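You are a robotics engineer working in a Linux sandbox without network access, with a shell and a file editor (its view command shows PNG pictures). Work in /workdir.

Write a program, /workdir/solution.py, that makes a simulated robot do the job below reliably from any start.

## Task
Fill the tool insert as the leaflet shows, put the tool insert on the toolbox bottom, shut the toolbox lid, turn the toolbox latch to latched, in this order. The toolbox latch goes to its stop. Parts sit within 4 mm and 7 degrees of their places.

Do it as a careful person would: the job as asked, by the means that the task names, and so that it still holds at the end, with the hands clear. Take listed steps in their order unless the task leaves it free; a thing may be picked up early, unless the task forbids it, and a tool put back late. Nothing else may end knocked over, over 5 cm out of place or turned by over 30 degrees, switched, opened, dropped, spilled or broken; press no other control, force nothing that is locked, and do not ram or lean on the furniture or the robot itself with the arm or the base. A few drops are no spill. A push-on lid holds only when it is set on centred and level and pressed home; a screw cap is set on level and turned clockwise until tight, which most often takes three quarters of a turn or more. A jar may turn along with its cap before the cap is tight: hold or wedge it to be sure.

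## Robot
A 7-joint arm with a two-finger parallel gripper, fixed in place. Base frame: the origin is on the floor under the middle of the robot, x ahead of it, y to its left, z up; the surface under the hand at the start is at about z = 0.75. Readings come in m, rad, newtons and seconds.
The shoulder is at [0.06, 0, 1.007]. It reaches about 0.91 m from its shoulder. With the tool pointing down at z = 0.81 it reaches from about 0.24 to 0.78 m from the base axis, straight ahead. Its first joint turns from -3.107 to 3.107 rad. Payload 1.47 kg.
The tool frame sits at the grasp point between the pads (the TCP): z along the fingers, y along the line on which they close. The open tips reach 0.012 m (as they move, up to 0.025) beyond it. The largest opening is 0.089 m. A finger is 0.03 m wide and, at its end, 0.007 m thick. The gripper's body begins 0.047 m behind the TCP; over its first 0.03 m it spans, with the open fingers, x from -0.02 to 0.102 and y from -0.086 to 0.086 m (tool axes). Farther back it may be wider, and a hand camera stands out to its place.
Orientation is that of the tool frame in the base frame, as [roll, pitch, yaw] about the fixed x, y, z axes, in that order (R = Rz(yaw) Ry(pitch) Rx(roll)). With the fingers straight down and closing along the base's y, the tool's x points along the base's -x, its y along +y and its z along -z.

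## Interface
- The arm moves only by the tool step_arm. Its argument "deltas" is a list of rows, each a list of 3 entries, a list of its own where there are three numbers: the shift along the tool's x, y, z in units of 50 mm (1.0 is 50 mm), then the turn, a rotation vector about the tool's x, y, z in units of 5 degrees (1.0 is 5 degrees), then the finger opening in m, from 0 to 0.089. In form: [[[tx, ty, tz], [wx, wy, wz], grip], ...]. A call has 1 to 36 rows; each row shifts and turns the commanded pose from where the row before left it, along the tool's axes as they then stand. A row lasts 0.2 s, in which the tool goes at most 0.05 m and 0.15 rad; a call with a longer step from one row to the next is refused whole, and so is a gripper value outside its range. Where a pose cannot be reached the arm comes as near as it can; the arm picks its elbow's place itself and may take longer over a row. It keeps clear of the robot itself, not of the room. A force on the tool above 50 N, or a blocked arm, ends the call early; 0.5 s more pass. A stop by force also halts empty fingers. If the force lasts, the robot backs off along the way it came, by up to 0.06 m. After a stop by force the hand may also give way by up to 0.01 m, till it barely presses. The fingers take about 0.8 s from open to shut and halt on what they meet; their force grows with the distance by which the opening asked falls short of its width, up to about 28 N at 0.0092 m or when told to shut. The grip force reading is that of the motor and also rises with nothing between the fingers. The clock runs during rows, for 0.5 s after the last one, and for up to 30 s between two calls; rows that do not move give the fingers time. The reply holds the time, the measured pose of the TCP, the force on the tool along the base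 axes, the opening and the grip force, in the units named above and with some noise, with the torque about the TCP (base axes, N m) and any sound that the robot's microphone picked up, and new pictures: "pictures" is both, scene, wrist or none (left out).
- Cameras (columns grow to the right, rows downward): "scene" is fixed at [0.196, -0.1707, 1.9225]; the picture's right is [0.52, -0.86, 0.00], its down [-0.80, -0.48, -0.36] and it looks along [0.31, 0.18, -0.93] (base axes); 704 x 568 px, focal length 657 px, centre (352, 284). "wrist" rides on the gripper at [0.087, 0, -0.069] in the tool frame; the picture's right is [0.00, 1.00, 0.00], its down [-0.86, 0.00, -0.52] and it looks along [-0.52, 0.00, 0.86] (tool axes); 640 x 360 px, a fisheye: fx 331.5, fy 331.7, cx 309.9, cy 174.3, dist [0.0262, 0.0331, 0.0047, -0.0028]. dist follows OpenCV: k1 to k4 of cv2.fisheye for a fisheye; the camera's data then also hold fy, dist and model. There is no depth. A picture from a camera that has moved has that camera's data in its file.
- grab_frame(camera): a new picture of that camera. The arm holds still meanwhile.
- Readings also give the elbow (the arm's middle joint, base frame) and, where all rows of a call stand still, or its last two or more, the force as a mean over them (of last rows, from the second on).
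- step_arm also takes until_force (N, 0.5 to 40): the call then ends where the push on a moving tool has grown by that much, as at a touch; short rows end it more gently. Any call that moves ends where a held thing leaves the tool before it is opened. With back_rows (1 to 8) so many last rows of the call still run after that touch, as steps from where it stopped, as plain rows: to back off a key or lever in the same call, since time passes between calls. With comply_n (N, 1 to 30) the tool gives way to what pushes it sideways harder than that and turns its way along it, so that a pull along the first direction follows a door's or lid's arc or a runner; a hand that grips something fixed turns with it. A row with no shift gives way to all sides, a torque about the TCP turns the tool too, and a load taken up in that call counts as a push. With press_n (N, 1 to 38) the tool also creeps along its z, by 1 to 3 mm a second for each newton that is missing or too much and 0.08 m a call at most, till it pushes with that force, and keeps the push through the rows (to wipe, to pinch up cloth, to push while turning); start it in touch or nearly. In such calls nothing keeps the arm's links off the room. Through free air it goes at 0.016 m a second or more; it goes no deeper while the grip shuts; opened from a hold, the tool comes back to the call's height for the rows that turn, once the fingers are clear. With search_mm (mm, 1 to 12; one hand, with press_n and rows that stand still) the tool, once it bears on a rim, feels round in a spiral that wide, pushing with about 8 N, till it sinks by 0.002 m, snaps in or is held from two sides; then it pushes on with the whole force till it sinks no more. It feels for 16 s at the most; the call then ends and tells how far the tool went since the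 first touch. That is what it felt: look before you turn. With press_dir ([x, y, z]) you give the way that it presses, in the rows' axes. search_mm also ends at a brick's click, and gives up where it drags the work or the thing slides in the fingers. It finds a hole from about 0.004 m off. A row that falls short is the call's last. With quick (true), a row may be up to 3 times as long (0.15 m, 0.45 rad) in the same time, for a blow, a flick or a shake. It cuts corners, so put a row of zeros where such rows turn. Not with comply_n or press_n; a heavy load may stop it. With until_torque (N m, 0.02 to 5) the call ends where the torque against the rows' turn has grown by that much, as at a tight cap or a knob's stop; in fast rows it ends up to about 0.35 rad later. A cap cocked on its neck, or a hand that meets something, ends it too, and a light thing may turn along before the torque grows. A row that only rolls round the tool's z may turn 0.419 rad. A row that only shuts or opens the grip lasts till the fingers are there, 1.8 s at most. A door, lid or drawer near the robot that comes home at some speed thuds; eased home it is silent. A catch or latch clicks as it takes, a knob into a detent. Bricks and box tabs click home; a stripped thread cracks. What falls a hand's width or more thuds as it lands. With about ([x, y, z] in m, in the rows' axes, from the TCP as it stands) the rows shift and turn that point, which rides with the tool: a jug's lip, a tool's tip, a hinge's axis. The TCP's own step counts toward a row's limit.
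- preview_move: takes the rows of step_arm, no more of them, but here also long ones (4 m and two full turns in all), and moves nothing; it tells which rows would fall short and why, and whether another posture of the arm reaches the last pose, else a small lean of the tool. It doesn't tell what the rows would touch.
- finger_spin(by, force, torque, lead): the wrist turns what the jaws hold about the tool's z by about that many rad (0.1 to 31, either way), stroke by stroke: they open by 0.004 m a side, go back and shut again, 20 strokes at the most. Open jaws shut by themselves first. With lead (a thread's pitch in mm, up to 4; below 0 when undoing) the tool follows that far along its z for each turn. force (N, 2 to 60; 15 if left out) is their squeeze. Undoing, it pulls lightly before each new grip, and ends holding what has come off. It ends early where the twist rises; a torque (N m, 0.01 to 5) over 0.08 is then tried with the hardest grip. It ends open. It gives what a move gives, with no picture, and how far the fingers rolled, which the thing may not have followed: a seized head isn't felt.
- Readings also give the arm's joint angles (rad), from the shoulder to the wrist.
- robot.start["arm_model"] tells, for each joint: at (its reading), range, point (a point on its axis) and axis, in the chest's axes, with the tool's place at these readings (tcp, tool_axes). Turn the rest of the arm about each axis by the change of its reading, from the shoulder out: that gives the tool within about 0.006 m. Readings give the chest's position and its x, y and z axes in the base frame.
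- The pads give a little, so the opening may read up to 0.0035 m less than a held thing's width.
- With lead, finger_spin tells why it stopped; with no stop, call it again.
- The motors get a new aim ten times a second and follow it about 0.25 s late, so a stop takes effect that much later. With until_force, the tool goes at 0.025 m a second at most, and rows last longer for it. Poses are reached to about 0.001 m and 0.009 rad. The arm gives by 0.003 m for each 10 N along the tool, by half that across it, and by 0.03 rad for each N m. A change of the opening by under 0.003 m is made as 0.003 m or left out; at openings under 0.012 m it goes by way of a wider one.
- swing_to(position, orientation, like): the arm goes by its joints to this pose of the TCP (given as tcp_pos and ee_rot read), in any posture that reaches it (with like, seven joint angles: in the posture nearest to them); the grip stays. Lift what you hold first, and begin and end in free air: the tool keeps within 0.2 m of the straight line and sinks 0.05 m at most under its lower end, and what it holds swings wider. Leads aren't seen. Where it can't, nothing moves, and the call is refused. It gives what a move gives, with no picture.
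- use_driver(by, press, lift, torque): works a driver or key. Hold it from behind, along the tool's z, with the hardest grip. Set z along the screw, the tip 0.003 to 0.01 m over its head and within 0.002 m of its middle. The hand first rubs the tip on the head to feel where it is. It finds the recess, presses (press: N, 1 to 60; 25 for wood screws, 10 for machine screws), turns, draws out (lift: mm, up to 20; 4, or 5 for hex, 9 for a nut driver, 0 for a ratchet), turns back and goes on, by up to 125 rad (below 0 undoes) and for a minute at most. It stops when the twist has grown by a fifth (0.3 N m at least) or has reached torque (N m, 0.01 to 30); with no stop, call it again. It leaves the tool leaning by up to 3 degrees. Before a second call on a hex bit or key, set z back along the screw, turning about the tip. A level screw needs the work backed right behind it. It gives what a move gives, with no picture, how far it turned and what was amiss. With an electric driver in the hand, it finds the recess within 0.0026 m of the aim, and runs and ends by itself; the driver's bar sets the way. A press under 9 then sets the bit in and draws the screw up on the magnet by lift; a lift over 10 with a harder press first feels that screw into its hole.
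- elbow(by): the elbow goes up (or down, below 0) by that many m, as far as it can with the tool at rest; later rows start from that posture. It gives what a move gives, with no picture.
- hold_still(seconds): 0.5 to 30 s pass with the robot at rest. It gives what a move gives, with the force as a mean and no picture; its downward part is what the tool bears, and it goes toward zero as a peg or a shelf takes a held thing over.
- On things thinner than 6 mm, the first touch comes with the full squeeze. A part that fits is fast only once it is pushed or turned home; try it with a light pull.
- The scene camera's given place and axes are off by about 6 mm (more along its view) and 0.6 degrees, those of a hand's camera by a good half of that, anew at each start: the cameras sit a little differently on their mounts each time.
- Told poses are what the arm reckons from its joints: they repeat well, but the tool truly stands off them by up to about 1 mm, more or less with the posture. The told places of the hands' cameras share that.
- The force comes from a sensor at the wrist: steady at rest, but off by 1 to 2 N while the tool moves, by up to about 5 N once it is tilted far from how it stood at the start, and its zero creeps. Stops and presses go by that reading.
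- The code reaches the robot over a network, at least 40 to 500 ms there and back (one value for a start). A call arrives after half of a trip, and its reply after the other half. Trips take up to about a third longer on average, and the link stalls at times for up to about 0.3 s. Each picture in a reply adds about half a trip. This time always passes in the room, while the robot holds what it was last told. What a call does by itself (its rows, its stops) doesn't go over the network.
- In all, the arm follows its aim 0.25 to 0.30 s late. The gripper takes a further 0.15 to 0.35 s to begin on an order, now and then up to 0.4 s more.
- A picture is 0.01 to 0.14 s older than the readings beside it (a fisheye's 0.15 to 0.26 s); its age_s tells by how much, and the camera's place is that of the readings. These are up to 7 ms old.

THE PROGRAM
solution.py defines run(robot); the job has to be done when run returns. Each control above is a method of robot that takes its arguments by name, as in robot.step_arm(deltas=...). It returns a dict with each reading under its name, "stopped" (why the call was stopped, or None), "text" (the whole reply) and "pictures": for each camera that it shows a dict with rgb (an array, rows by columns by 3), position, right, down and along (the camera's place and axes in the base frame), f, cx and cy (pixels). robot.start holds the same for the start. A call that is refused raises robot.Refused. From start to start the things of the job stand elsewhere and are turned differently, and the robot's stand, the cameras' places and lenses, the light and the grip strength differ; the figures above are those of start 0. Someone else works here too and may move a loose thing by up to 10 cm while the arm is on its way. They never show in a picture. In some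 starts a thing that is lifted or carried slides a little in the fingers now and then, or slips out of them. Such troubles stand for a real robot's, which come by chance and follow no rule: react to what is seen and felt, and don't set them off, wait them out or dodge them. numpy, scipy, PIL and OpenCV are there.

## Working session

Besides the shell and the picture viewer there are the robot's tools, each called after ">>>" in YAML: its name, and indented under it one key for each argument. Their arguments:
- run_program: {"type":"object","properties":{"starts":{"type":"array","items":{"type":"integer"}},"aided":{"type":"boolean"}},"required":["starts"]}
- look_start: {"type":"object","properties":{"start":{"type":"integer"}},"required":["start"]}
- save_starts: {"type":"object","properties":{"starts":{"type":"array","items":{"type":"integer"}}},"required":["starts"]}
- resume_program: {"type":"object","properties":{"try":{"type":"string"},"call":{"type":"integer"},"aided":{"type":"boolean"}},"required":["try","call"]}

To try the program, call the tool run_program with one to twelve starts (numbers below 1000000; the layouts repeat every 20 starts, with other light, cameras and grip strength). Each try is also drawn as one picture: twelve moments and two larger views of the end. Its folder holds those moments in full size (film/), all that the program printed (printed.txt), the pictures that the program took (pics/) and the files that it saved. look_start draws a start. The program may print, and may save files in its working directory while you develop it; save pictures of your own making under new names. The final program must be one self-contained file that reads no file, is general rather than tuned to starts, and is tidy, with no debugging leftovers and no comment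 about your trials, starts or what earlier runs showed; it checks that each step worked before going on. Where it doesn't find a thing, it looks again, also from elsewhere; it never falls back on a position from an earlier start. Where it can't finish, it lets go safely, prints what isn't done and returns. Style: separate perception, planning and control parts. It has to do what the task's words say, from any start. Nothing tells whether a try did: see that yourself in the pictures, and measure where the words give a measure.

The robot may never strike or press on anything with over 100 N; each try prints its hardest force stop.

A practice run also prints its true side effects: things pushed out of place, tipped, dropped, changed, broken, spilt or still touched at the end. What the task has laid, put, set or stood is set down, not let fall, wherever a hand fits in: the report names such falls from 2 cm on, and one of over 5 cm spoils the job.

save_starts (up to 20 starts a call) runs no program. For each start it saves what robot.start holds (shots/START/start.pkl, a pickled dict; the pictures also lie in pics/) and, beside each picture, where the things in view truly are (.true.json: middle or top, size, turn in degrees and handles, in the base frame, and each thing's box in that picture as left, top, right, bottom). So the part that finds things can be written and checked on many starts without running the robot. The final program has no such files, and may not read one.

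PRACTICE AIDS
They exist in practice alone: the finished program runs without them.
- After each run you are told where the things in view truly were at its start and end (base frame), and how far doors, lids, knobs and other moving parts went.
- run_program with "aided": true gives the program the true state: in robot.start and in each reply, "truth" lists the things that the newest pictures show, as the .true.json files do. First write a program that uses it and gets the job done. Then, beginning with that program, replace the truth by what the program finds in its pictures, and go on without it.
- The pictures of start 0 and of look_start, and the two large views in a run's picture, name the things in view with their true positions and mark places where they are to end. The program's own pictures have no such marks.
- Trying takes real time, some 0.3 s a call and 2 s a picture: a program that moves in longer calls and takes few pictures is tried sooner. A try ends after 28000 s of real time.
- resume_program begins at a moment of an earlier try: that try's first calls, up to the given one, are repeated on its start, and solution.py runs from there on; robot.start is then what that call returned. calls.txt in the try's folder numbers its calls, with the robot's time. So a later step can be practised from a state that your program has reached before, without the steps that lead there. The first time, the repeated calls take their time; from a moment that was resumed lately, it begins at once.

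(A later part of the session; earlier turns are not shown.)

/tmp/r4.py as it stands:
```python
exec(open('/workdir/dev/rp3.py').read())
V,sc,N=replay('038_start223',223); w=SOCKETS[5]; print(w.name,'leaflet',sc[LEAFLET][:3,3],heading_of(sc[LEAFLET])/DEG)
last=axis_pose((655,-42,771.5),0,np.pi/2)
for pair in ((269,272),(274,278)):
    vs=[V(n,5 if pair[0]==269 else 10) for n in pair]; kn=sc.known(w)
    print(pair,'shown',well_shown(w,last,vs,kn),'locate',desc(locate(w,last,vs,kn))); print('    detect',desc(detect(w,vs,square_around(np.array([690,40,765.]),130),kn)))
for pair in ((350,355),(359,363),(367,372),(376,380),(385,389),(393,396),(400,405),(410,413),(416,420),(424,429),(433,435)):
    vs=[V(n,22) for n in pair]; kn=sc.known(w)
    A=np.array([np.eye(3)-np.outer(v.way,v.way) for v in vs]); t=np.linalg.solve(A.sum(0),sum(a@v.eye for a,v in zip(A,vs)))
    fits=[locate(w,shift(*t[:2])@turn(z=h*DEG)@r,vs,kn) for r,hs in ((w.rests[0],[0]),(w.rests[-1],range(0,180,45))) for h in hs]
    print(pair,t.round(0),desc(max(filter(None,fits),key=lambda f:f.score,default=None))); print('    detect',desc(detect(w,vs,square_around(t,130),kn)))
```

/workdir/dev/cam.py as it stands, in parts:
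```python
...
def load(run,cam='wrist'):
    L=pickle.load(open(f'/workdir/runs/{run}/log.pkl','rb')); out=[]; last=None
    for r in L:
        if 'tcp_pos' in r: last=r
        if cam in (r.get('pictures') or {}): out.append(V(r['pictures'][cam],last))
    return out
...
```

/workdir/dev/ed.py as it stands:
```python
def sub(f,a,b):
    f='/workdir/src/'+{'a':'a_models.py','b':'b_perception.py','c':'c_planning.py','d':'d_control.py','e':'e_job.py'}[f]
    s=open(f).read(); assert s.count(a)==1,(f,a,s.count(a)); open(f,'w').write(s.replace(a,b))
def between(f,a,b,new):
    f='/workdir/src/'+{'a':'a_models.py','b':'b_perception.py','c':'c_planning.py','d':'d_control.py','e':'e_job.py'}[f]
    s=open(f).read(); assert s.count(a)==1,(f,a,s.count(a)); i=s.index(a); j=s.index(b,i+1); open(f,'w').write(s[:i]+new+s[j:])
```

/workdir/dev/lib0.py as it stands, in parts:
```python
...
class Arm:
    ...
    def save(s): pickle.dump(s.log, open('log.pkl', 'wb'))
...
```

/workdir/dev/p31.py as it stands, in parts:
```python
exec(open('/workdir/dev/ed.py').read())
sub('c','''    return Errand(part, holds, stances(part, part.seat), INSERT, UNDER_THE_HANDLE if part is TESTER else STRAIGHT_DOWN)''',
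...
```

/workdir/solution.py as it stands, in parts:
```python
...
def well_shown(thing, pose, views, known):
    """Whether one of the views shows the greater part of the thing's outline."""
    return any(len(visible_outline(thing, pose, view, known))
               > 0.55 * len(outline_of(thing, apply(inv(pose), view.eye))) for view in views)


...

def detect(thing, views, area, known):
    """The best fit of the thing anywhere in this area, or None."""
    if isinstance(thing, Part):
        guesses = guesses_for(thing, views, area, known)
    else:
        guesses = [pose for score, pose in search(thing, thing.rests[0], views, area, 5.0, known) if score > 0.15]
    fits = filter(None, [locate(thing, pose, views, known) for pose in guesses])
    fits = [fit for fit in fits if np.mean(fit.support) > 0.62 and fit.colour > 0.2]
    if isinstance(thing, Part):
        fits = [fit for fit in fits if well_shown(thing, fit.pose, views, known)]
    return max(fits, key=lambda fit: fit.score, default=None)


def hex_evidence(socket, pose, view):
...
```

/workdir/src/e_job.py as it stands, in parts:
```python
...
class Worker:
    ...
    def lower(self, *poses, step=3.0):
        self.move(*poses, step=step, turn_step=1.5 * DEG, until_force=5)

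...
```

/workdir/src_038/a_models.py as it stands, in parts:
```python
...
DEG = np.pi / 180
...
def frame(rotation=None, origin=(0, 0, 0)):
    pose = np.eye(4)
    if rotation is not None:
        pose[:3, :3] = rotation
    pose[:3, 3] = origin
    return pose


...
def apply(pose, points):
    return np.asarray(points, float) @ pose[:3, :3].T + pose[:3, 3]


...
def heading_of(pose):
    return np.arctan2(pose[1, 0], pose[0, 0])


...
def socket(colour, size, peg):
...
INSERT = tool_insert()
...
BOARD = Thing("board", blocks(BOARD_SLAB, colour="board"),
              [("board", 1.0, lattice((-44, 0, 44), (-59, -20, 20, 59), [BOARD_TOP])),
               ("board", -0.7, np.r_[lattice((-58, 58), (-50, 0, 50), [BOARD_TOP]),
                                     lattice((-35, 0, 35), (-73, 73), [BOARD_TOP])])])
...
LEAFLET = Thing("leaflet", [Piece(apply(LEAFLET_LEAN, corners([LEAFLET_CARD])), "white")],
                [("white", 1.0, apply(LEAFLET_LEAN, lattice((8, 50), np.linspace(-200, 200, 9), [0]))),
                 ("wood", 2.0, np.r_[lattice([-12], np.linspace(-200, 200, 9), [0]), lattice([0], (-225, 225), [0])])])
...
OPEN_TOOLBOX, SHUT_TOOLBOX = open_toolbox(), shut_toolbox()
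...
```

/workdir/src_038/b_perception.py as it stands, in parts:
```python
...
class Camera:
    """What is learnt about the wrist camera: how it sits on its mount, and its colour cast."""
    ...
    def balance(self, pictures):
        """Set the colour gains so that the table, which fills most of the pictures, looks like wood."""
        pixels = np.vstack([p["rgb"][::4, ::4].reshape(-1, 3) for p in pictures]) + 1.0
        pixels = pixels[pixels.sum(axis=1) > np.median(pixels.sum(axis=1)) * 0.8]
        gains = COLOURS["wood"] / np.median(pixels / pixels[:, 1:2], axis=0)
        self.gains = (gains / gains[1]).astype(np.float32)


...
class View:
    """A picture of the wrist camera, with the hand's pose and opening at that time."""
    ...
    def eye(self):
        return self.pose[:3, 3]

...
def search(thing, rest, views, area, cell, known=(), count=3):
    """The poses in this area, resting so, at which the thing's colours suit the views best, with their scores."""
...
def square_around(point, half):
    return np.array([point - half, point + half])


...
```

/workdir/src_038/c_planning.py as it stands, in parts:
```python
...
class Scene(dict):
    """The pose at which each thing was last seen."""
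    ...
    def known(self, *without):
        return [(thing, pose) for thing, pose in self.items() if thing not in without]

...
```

```bash
cd /workdir; sed -n 283,292p solution.py; sed -n 455,533p solution.py; sed -n 1092,1132p solution.py; export OMP_NUM_THREADS=1 OPENBLAS_NUM_THREADS=1; time python /tmp/r4.py 2>&1 | cut -c1-200 | tail -30; cat dev/env2.py; cat dev/final.sh
```

```text
BOARD = Thing("board", blocks(BOARD_SLAB, colour="board"),
              [("board", 1.0, lattice((-44, 0, 44), (-59, -20, 20, 59), [BOARD_TOP])),
               ("board", -0.7, np.r_[lattice((-58, 58), (-50, 0, 50), [BOARD_TOP]),
                                     lattice((-35, 0, 35), (-73, 73), [BOARD_TOP])])])

LEAFLET_LEAN = turn(y=-60 * DEG)
LEAFLET_CARD = box((0, 297), (-210, 210), (-1, 1))
LEAFLET = Thing("leaflet", [Piece(apply(LEAFLET_LEAN, corners([LEAFLET_CARD])), "white")],
                [("white", 1.0, apply(LEAFLET_LEAN, lattice((8, 50), np.linspace(-200, 200, 9), [0]))),
                 ("wood", 2.0, np.r_[lattice([-12], np.linspace(-200, 200, 9), [0]), lattice([0], (-225, 225), [0])])])
        if colour not in self._chances:
            self._chances[colour] = colour_chance(tint(self.image), colour).astype(np.float32)
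        return self._chances[colour]

    def shows(self, points, known=()):
        """Which points lie in the picture, and behind neither the fingers nor the known (thing, pose)."""
        pixels = self.project(points)
        seen = ((pixels > 5) & (pixels < self.size - 6)).all(axis=-1)
        for thing, pose in [(self.fingers, self.hand), *known]:
            seen[seen] = ~hides(thing, apply(inv(pose), points[seen]), apply(inv(pose), self.eye))
        return seen

    def uncovered(self, known=()):
        """A picture that is 0 where the fingers or the known (thing, pose) stand up from the table, else 1."""
        mask = np.ones(self.image.shape[:2], np.float32)
        for thing, pose in [(self.fingers, self.hand), *known]:
            for piece in thing.pieces:
                points = apply(pose, silhouette(piece, apply(inv(pose), self.eye), 0.02)[0])
                points = points[apply(inv(self.pose), points)[:, 2] > 0]
                if len(points) > 2 and points[:, 2].max() > TABLE + BOARD_TOP + 1:
                    cv2.fillPoly(mask, [self.project(points).round().astype(np.int32)], 0.0)
        return mask


def hides(thing, points, eye):
    """Which points the thing hides from the eye; all in the thing's frame."""
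    rays = unit(eye - points)
    centre = thing.vertices.mean(axis=0)
    hidden = norm(np.cross(centre - points, rays), axis=1) < norm(thing.vertices - centre, axis=1).max()
    if hidden.any():
        hidden[hidden] = np.any([piece.crossing(points[hidden], rays[hidden]) > 1.0 for piece in thing.pieces], axis=0)
    return hidden


def silhouette(piece, eye, spacing):
    """Points on the piece's contour at about this angle apart, its direction there, and the way out."""
    rays = piece.vertices - eye
    ahead = unit(unit(rays).mean(axis=0))
    right = unit(np.cross(ahead, (0.36, 0.48, 0.8)))
    flat = rays @ np.c_[right, np.cross(ahead, right)] / np.maximum(rays @ ahead, 1e-3)[:, None]
    ring = cv2.convexHull(flat.astype(np.float32), returnPoints=False)[:, 0]
    ring = np.r_[ring, ring[0]]
    walked = np.r_[0, np.cumsum(norm(np.diff(unit(rays[ring]), axis=0), axis=1))]
    count = int(walked[-1] / spacing) + 4
    side, share = np.divmod(np.interp((np.arange(count) + 0.5) * walked[-1] / count, walked, range(len(ring))), 1)
    starts, ways = piece.vertices[ring[side.astype(int)]], np.diff(piece.vertices[ring], axis=0)[side.astype(int)]
    points = starts + share[:, None] * ways
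    return points, unit(ways), unit(np.cross(ways, points - eye))


def outline_of(thing, eye):
    """The edges that the thing shows to an eye in its frame.

    Each sample holds a point, the edge's direction, the way out, and the colour inside the edge.
    """
    spacing = np.clip(np.ptp(thing.vertices, axis=0).max() / norm(eye) / 30, 0.006, 0.016)
    edges = [(piece.colour, *silhouette(piece, eye, spacing)) for piece in thing.pieces if piece.colour]
    contours = sum(len(edge[1]) for edge in edges)
    outline = np.vstack([np.stack(np.broadcast_arrays(*edge, COLOURS[colour]), axis=1)
                         for colour, *edge in [*edges, *thing.marks]])
    beside = outline[:, 0] + 0.25 * outline[:, 2]
    rays = unit(eye - beside)
    keep = np.ones(len(outline), bool)
    for piece in thing.pieces:
        depth = piece.crossing(beside, rays)
        keep &= depth < 1.0
        if piece.colour:
            seam = np.isfinite(depth) & (outline[:, 3] == COLOURS[piece.colour]).all(axis=1)
            keep[:contours] &= ~seam[:contours]
    return outline[keep]


def visible_outline(thing, pose, view, known):
    outline = outline_of(thing, apply(inv(pose), view.eye))
    outline[:, :3] = outline[:, :3] @ pose[:3, :3].T
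    outline[:, 0] += pose[:3, 3]
    return outline[view.shows(outline[:, 0], known)]


class Scene(dict):
    """The pose at which each thing was last seen."""

    def __init__(self):
        super().__init__()
        self.seated = set()         # the parts that ride in the insert
        self.free_spots = []

    def group(self, thing):
        return [thing, *self.seated] if thing is INSERT else [thing]

    def place(self, thing, pose):
        """Set the thing's pose, and move along what rides in it."""
        for rider in self.group(thing)[1:]:
            self[rider] = pose @ inv(self[thing]) @ self[rider]
        self[thing] = pose

    def on_insert(self, part):
        return part in self and beyond(INSERT, self[part][:3, 3], self.known()) < 0

    def known(self, *without):
        return [(thing, pose) for thing, pose in self.items() if thing not in without]

    def spheres(self, things):
        return np.vstack([np.zeros((0, 4))] + [moved(self[thing], spheres_of(thing)) for thing in things])

    def obstacles(self, without=None):
        return self.spheres([thing for thing in self if thing not in self.group(without)])


# ---- Ways to hold things and places to put them

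HOVER = 70.0
OPEN_TO_TAKE = 9.0
OPEN_TO_LEAVE = 4.0
NUDGES = (0.0, 1.2, 6.0)    # by how much the fingers may push things aside: more only if there is no other way
ROLLS = (0, -5, 5, -10, 10, -15, 15)
STRAIGHT_DOWN = np.array([(0, 0, HOVER), (0, 0, 25), (0, 0, 0)])
UNDER_THE_HANDLE = np.array([(-6, 0, HOVER), (-6, 0, 25), (-6, 0, 17), (0, 0, 13), (0, 0, 0)])
PAST_THE_TRAY = np.array([(-3, 0, 150), (-3, 0, 100), (-3, 0, 62), (0, 0, 46), (0, 0, 0)])

white socket leaflet [ 752. -124.  750.] 0.0
(269, 272) shown True locate (array([0.68]), 'c0.25 s0.0 sc0.76', False, array([657., -43., 772.]), 90)
    detect (array([0.7]), 'c0.25 s0.0 sc0.78', False, array([657., -43., 772.]), 90)
(274, 278) shown True locate (array([0.76, 0.64]), 'c0.16 s0.1 sc0.74', False, array([656., -43., 772.]), 89)
    detect (array([0.72]), 'c1.00 s0.0 sc1.02', False, array([777.,  82., 758.]), 0)
(350, 355) [780.  80. 757.] (array([0.59]), 'c1.00 s0.0 sc0.89', False, array([774.,  87., 758.]), 0)
    detect None
(359, 363) [768.  76. 760.] (array([0.69, 0.5 ]), 'c1.00 s0.3 sc0.80', True, array([770.,  82., 762.]), 0)
    detect (array([0.67]), 'c0.25 s0.0 sc0.75', False, array([655., -43., 772.]), -90)
(367, 372) [770.  75. 760.] (array([0.71, 0.61]), 'c1.00 s0.2 sc0.87', True, array([769.,  83., 762.]), -2)
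    detect None
(376, 380) [772.  75. 760.] None
    detect None
(385, 389) [769.  77. 760.] None
    detect (array([0.65]), 'c0.25 s0.0 sc0.73', False, array([655., -43., 771.]), -90)
(393, 396) [776.  85. 755.] (array([0.75]), 'c0.00 s0.0 sc0.75', False, array([779.,  79., 758.]), 0)
    detect None
(400, 405) [772.  74. 758.] None
    detect (array([0.82, 0.63]), 'c0.79 s0.1 sc0.88', True, array([772.,  83., 759.]), 14)
(410, 413) [768.  81. 760.] None
    detect None
(416, 420) [782.  74. 757.] None
    detect None
(424, 429) [788.  78. 757.] None
    detect None
(433, 435) [790.  83. 764.] None
    detect None
exec(open('/workdir/dev/env.py').read())
THINGS={t.name:t for t in (*PARTS,INSERT,BOARD,LEAFLET,OPEN_TOOLBOX)}
THINGS['toolbox']=OPEN_TOOLBOX
def thing_of(n,shut=False): return SHUT_TOOLBOX if shut else THINGS[n]
def fits_of(run):
    L=load_log(run)
    for e in L:
        for f in e.get('fits',[]):
            f['e']=e; f['L']=L; f['run']=run; yield f
def unpack(f):
    cam=Camera(); cam.mount=f['mount'].copy(); cam.gains=f['gains']
    return thing_of(f['thing'],f['shut']),[view(f['L'][i],cam) for i in f['views']],[(thing_of(n,s),p) for n,s,p in f['known']]

def planner_at(f):
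    L=f['L']; sc=Scene()
    for n,s,p in f['known']: sc[thing_of(n,s)]=p
    th=thing_of(f['thing'],f['shut']); sc[th]=f['pose']
    st=[e['state'] for e in L[:f['e']['i']+1] if 'state' in e][-1]
    sc.seated={THINGS[n] for n in st['seated']}-{th}; sc.free_spots=st['spots']
    return Planner(Kinematics(L[0]['r']),sc),th
#!/bin/bash
cd /workdir; cat src/a_models.py src/b_perception.py src/c_planning.py src/d_control.py src/e_job.py > solution.py; python -c "import solution"; awk 'length>120{print FNR": "length}' solution.py; md5sum solution.py
real	0m29.452s
user	0m29.132s
sys	0m0.702s
```

```bash
cd /workdir; python - <<'E'
from PIL import Image
ims=[Image.open('runs/038_start223/pics/%03d_wrist.png'%n).convert('RGB') for n in (274,278,350,355)]
W=Image.new('RGB',(1280,720))
for i,m in enumerate(ims): W.paste(m,((i%2)*640,(i//2)*360))
W.save('v/phantom_223.png')
E
python - <<'E'
import json,glob
f=glob.glob('/workdir/shots/223/pics/*scene*.true.json')[0]
d=json.load(open(f))
for t in (d if isinstance(d,list) else d.get('things',d)):
    s=json.dumps(t)
    if 'leaf' in s.lower(): print(s[:400])
E
```

```text
(no output)
```

View /workdir/v/phantom_223.png

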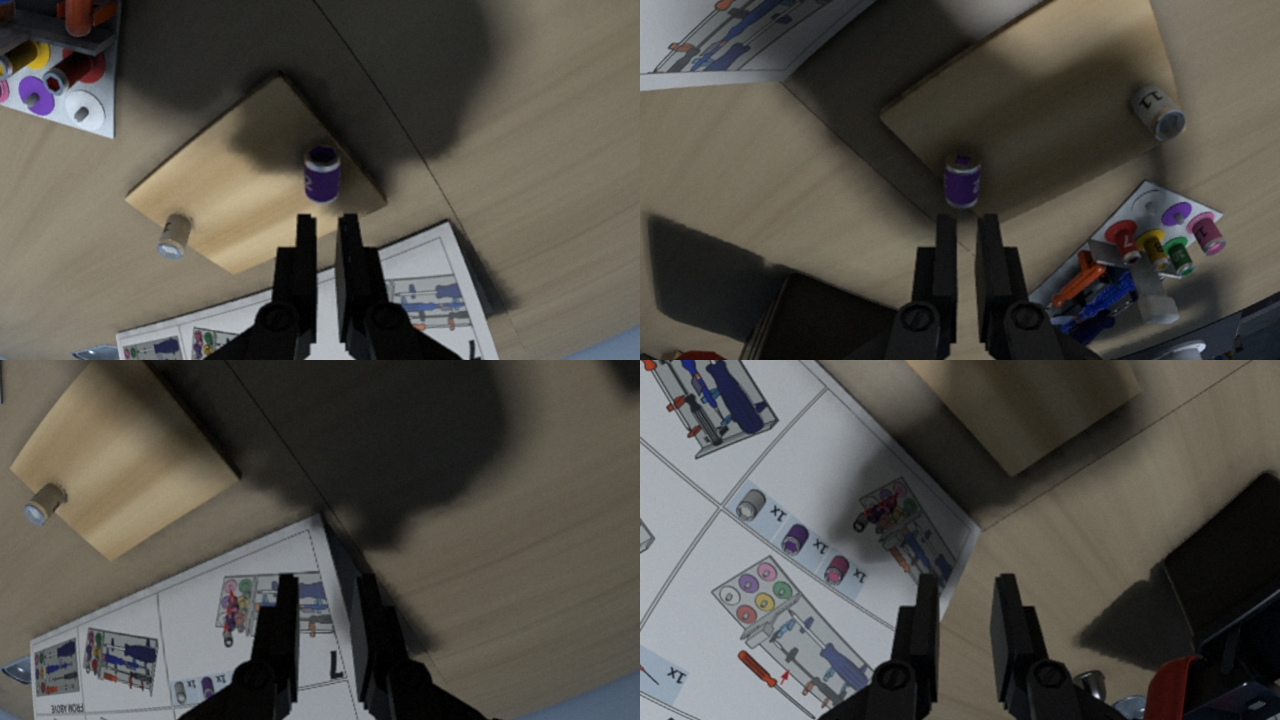

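```bash
cd /workdir; export OMP_NUM_THREADS=1 OPENBLAS_NUM_THREADS=1; nproc; ls shots | tr '\n' ' ' | cut -c1-900; echo; cat > /tmp/lf.py <<'E'
exec(open('/workdir/dev/rp3.py').read())
import sys
from multiprocessing import Pool
def one(d):
    run=os.path.basename(d); start=int(run.split('start')[1])
    src=start if os.path.exists('/workdir/shots/%d/start.pkl'%start) else start%20
    S=pickle.load(open('/workdir/shots/%d/start.pkl'%src,'rb')); cam=Camera()
    H=frame(Rotation.from_euler('xyz',S['ee_rot']).as_matrix(),1000*np.array(S['tcp_pos'])); rel=inv(View(S['pictures']['wrist'],cam,H,88).told)@H
    def P(n):
        f='/workdir/runs/%s/pics/%03d_wrist'%(run,n); p=json.load(open(f+'.json')); p['rgb']=np.array(Image.open(f+'.png').convert('RGB')); return p
    def V(n,gap=24):
        v=View(P(n),cam,np.eye(4),gap); v.hand=v.told@rel; return v
    N=[int(os.path.basename(f)[:3]) for f in sorted(glob.glob('/workdir/runs/%s/pics/*_wrist.png'%run))][1:]
    cam.balance([P(n) for n in N[:3]]); views=[V(n,88) for n in N[:4]]; sc=Scene(); ss=[]
    for thing,cell in ((OPEN_TOOLBOX,8),(LEAFLET,8),(INSERT,4),(BOARD,4)):
        score,pose=search(thing,thing.rests[0],views,square_around(np.array([60.,0,1007]),900),cell,sc.known())[0]
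        ss.append(round(float(score),2))
        if score>0.5: sc[thing]=pose
    if LEAFLET not in sc or BOARD not in sc: return run,ss,None
    b=apply(inv(sc[LEAFLET])@sc[BOARD],BOARD.vertices)
    return run,ss,sc[LEAFLET][:2,3].round(0),round(heading_of(sc[LEAFLET])/DEG),'board x max %.0f y %.0f..%.0f'%(b[:,0].max(),b[:,1].min(),b[:,1].max())
ds=sorted(glob.glob('/workdir/runs/036_start*'))+sorted(glob.glob('/workdir/runs/038_start*'))
with Pool(4) as p:
    for r in p.map(one,ds): print(*r)
E
time python /tmp/lf.py 2>&1 | cut -c1-200 | tail -30
```

```text
1
0 1 10 11 12 13 14 15 16 17 18 19 2 221 223 225 3 4 5 6 7 8 9 

036_start212 [0.82, 0.84, 0.7, 0.69] [ 832. -124.] 12 board x max -17 y 74..222
036_start213 [0.8, 0.92, 0.75, 0.67] [ 776. -108.] -6 board x max -55 y 32..177
036_start214 [0.82, 0.88, 0.83, 0.77] [848.  28.] -6 board x max -68 y 2..141
036_start215 [0.79, 0.92, 0.84, 0.79] [744. -84.] 0 board x max -17 y 24..160
036_start216 [0.83, 0.87, 0.7, 0.62] [ 832. -132.] -12 board x max -80 y 36..188
036_start217 [0.79, 0.96, 0.82, 0.76] [ 784. -132.] 6 board x max -45 y 78..217
036_start218 [0.81, 0.89, 0.79, 0.74] [ 800. -172.] 3 board x max -15 y 81..223
036_start219 [0.83, 0.92, 0.78, 0.73] [ 832. -228.] 0 board x max -45 y 116..252
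036_start220 [0.85, 0.91, 0.82, 0.85] [ 768. -148.] 6 board x max -27 y 99..232
036_start222 [0.86, 0.91, 0.82, 0.72] [776. -92.] 0 board x max -49 y 76..212
036_start226 [0.79, 0.9, 0.84, 0.71] [ 768. -116.] 9 board x max -12 y 63..212
036_start227 [0.86, 0.89, 0.77, 0.71] [ 816. -108.] 6 board x max -23 y 53..198
038_start221 [0.82, 0.94, 0.76, 0.81] [816. -76.] -6 board x max -53 y 48..194
038_start223 [0.75, 0.91, 0.61, 0.77] [ 752. -124.] 0 board x max -29 y 52..188
038_start224 [0.8, 0.95, 0.74, 0.68] [ 584. -548.] -48 board x max -32 y 10..151
038_start225 [0.79, 0.86, 0.91, 0.74] [760. -76.] -9 board x max -45 y 0..138
038_start228 [0.83, 0.91, 0.79, 0.74] [ 752. -116.] 0 board x max -30 y 59..189
038_start229 [0.83, 0.91, 0.78, 0.73] [ 824. -188.] -9 board x max -62 y 6..150
038_start230 [0.82, 0.87, 0.7, 0.76] [ 832. -164.] 9 board x max -33 y 58..207
038_start231 [0.8, 0.9, 0.94, 0.86] [744.  20.] 0 board x max -17 y 20..156
038_start234 [0.8, 0.9, 0.89, 0.74] [840.  28.] -6 board x max -72 y 1..134
038_start239 [0.83, 0.91, 0.74, 0.72] [ 824. -204.] -3 board x max -59 y 87..222
038_start242 [0.81, 0.91, 0.81, 0.77] [776. -92.] 0 board x max -49 y 80..216
038_start246 [0.79, 0.92, 0.88, 0.79] [ 760. -116.] 9 board x max -12 y 65..209
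real	0m27.587s
user	0m48.684s
sys	0m4.784s
```

```bash
cd /workdir; for s in 221 225 242; do echo == $s; cat runs/038_start$s/printed.txt | cut -c1-200; done; ls runs/038_start242; head -5 runs/038_start242/calls.txt | cut -c1-250; grep -n -i -E "stop|touch" runs/038_start242/calls.txt | cut -c1-220 | head -40
```

```text
== 221
Setback: the big cross-head screwdriver can't be put in its place as it is held
Setback: the big cross-head screwdriver can't be put in its place as it is held
Setback: the big cross-head screwdriver can't be put in its place as it is held
Done.
== 225
Setback: the slim flat screwdriver can't be put in its place as it is held
Setback: the slim flat screwdriver can't be put in its place as it is held
Setback: the slim flat screwdriver can't be put in its place as it is held
Setback: the purple socket slipped out of the fingers
Done.
== 242
Setback: the views of the tool insert don't agree
Setback: the yellow socket slipped out of the fingers
Setback: the hand was stopped on its way
Done.
calls.txt
film
film.png
pics
printed.txt
solution.py
1 3.4 s swing_to
2 4.7 s step_arm
3 7.2 s swing_to
4 9.3 s step_arm
5 11.7 s swing_to
```

```bash
cd /workdir; export OMP_NUM_THREADS=1 OPENBLAS_NUM_THREADS=1; python - <<'E'
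exec(open('/workdir/dev/ed.py').read())
sub('b','''def detect(thing, views, area, known):
''','''def under_leaflet_edge(point, known):
    """Whether the point lies under a side edge of the leaflet, whose white corners look like a socket."""
    places = [apply(inv(pose), point) for thing, pose in known if thing is LEAFLET]
    return any(x > -5 and abs(abs(y) - LEAFLET.vertices[:, 1].max()) < 25 for x, y, _ in places)


def detect(thing, views, area, known):
''')
sub('b','''        fits = [fit for fit in fits if well_shown(thing, fit.pose, views, known)]
''','''        fits = [fit for fit in fits if well_shown(thing, fit.pose, views, known)]
    if thing.is_socket:
        fits = [fit for fit in fits if not under_leaflet_edge(fit.pose[:3, 3], known)]
''')
E
sed -n 150,172p src/a_models.py; dev/final.sh; diff dev/final_038.py solution.py; cat dev/env.py | head -20; python /tmp/r4.py 2>&1 | cut -c1-200 | tail -30
```

```text
@dataclass(eq=False)
class Thing:
    name: str
    pieces: list
    probes: list = ()       # (colour, weight, points): where its colours are, or with a weight under 0 are not
    rests: list = (shift(z=TABLE),)     # the ways it can lie, at the base's origin
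    marks: list = ()        # (colour, points, tangents, outward): further edges on it
    width: float = 0.0      # how wide it is where the fingers take it
    is_socket: bool = False

    def __post_init__(self):
        self.vertices = np.vstack([piece.vertices for piece in self.pieces])


@dataclass(eq=False)
class Part(Thing):
    """A turned part. Its x axis runs from handle to tip, or from drive end to hex end."""
    profile: np.ndarray = None      # rows of (x, radius)
    seat: np.ndarray = None         # its place in the insert's frame
    grip_at: float = 0.0            # where on the axis the fingers take it

    def radius(self, x):
6ebf7512c8c21a46df2f54ac7eddf71f  solution.py
881a882,887
> def under_leaflet_edge(point, known):
>     """Whether the point lies under a side edge of the leaflet, whose white corners look like a socket."""
>     places = [apply(inv(pose), point) for thing, pose in known if thing is LEAFLET]
>     return any(x > -5 and abs(abs(y) - LEAFLET.vertices[:, 1].max()) < 25 for x, y, _ in places)
> 
> 
891a898,899
>     if thing.is_socket:
>         fits = [fit for fit in fits if not under_leaflet_edge(fit.pose[:3, 3], known)]
import sys,time
sys.path.insert(0,'/workdir/dev')
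from data import *
exec(''.join(open('/workdir/src/'+f).read() for f in ('a_models.py','b_perception.py','c_planning.py')))
exec(open('/workdir/dev/truthlib.py').read())
np.set_printoptions(precision=2,suppress=True,linewidth=170)
RUNS=['012_start2','012_start17']+['013_start%d'%i for i in (24,39,21,23,27,28,31,38)]
def hand_of(e): return frame(Rotation.from_euler('xyz',e['r']['ee_rot']).as_matrix(),1000*np.array(e['r']['tcp_pos']))
def view(e,cam): 
    v=View(pic(e),cam,hand_of(e),1000*e['r']['finger_gap']); v.e=e; return v
def setup(run,verbose=False,cal=True):
    L=load_log(run); E=[e for e in L if 'file' in e]; cam=Camera(); cam.balance([pic(e) for e in E if e['tag']=='survey'][:3])
    T=true_poses([e for e in E if e['tag']=='cal'][0]['truth'])
    if not cal: return E,cam,T
    V=[view(e,cam) for e in E if e['tag']=='cal']
    f=fit_outline(INSERT,T[INSERT],V,(20,20,0.5,0,0,0.3),14,mount_leeway=(4,4,4,.01,.01,.01))
    if verbose: print(run,cam.gains,np.array(f.support),f.samples,apply(inv(T[INSERT]),f.pose[:3,3]),round(wrap(heading_of(f.pose)-heading_of(T[INSERT]))/DEG,2),'mount',cam.mount[:3,3],turn_vector(cam.mount)/DEG)
    T[INSERT]=f.pose
    return E,cam,T
def views(E,cam,t): return [view(e,cam) for e in E if e['tag']==t]
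white socket leaflet [ 752. -124.  750.] 0.0
(269, 272) shown True locate (array([0.68]), 'c0.25 s0.0 sc0.76', False, array([657., -43., 772.]), 90)
    detect (array([0.7]), 'c0.25 s0.0 sc0.78', False, array([657., -43., 772.]), 90)
(274, 278) shown True locate (array([0.76, 0.64]), 'c0.16 s0.1 sc0.74', False, array([656., -43., 772.]), 89)
    detect None
(350, 355) [780.  80. 757.] (array([0.59]), 'c1.00 s0.0 sc0.89', False, array([774.,  87., 758.]), 0)
    detect None
(359, 363) [768.  76. 760.] (array([0.69, 0.5 ]), 'c1.00 s0.3 sc0.80', True, array([770.,  82., 762.]), 0)
    detect (array([0.67]), 'c0.25 s0.0 sc0.75', False, array([655., -43., 772.]), -90)
(367, 372) [770.  75. 760.] (array([0.71, 0.61]), 'c1.00 s0.2 sc0.87', True, array([769.,  83., 762.]), -2)
    detect None
(376, 380) [772.  75. 760.] None
    detect None
(385, 389) [769.  77. 760.] None
    detect (array([0.65]), 'c0.25 s0.0 sc0.73', False, array([655., -43., 771.]), -90)
(393, 396) [776.  85. 755.] (array([0.75]), 'c0.00 s0.0 sc0.75', False, array([779.,  79., 758.]), 0)
    detect None
(400, 405) [772.  74. 758.] None
    detect None
(410, 413) [768.  81. 760.] None
    detect None
(416, 420) [782.  74. 757.] None
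    detect None
(424, 429) [788.  78. 757.] None
    detect None
(433, 435) [790.  83. 764.] None
    detect None
```

```bash
cd /workdir; cp solution.py dev/final_039.py; rm -rf src_039; cp -r src src_039; md5sum solution.py
```

```text
6ebf7512c8c21a46df2f54ac7eddf71f  solution.py
```

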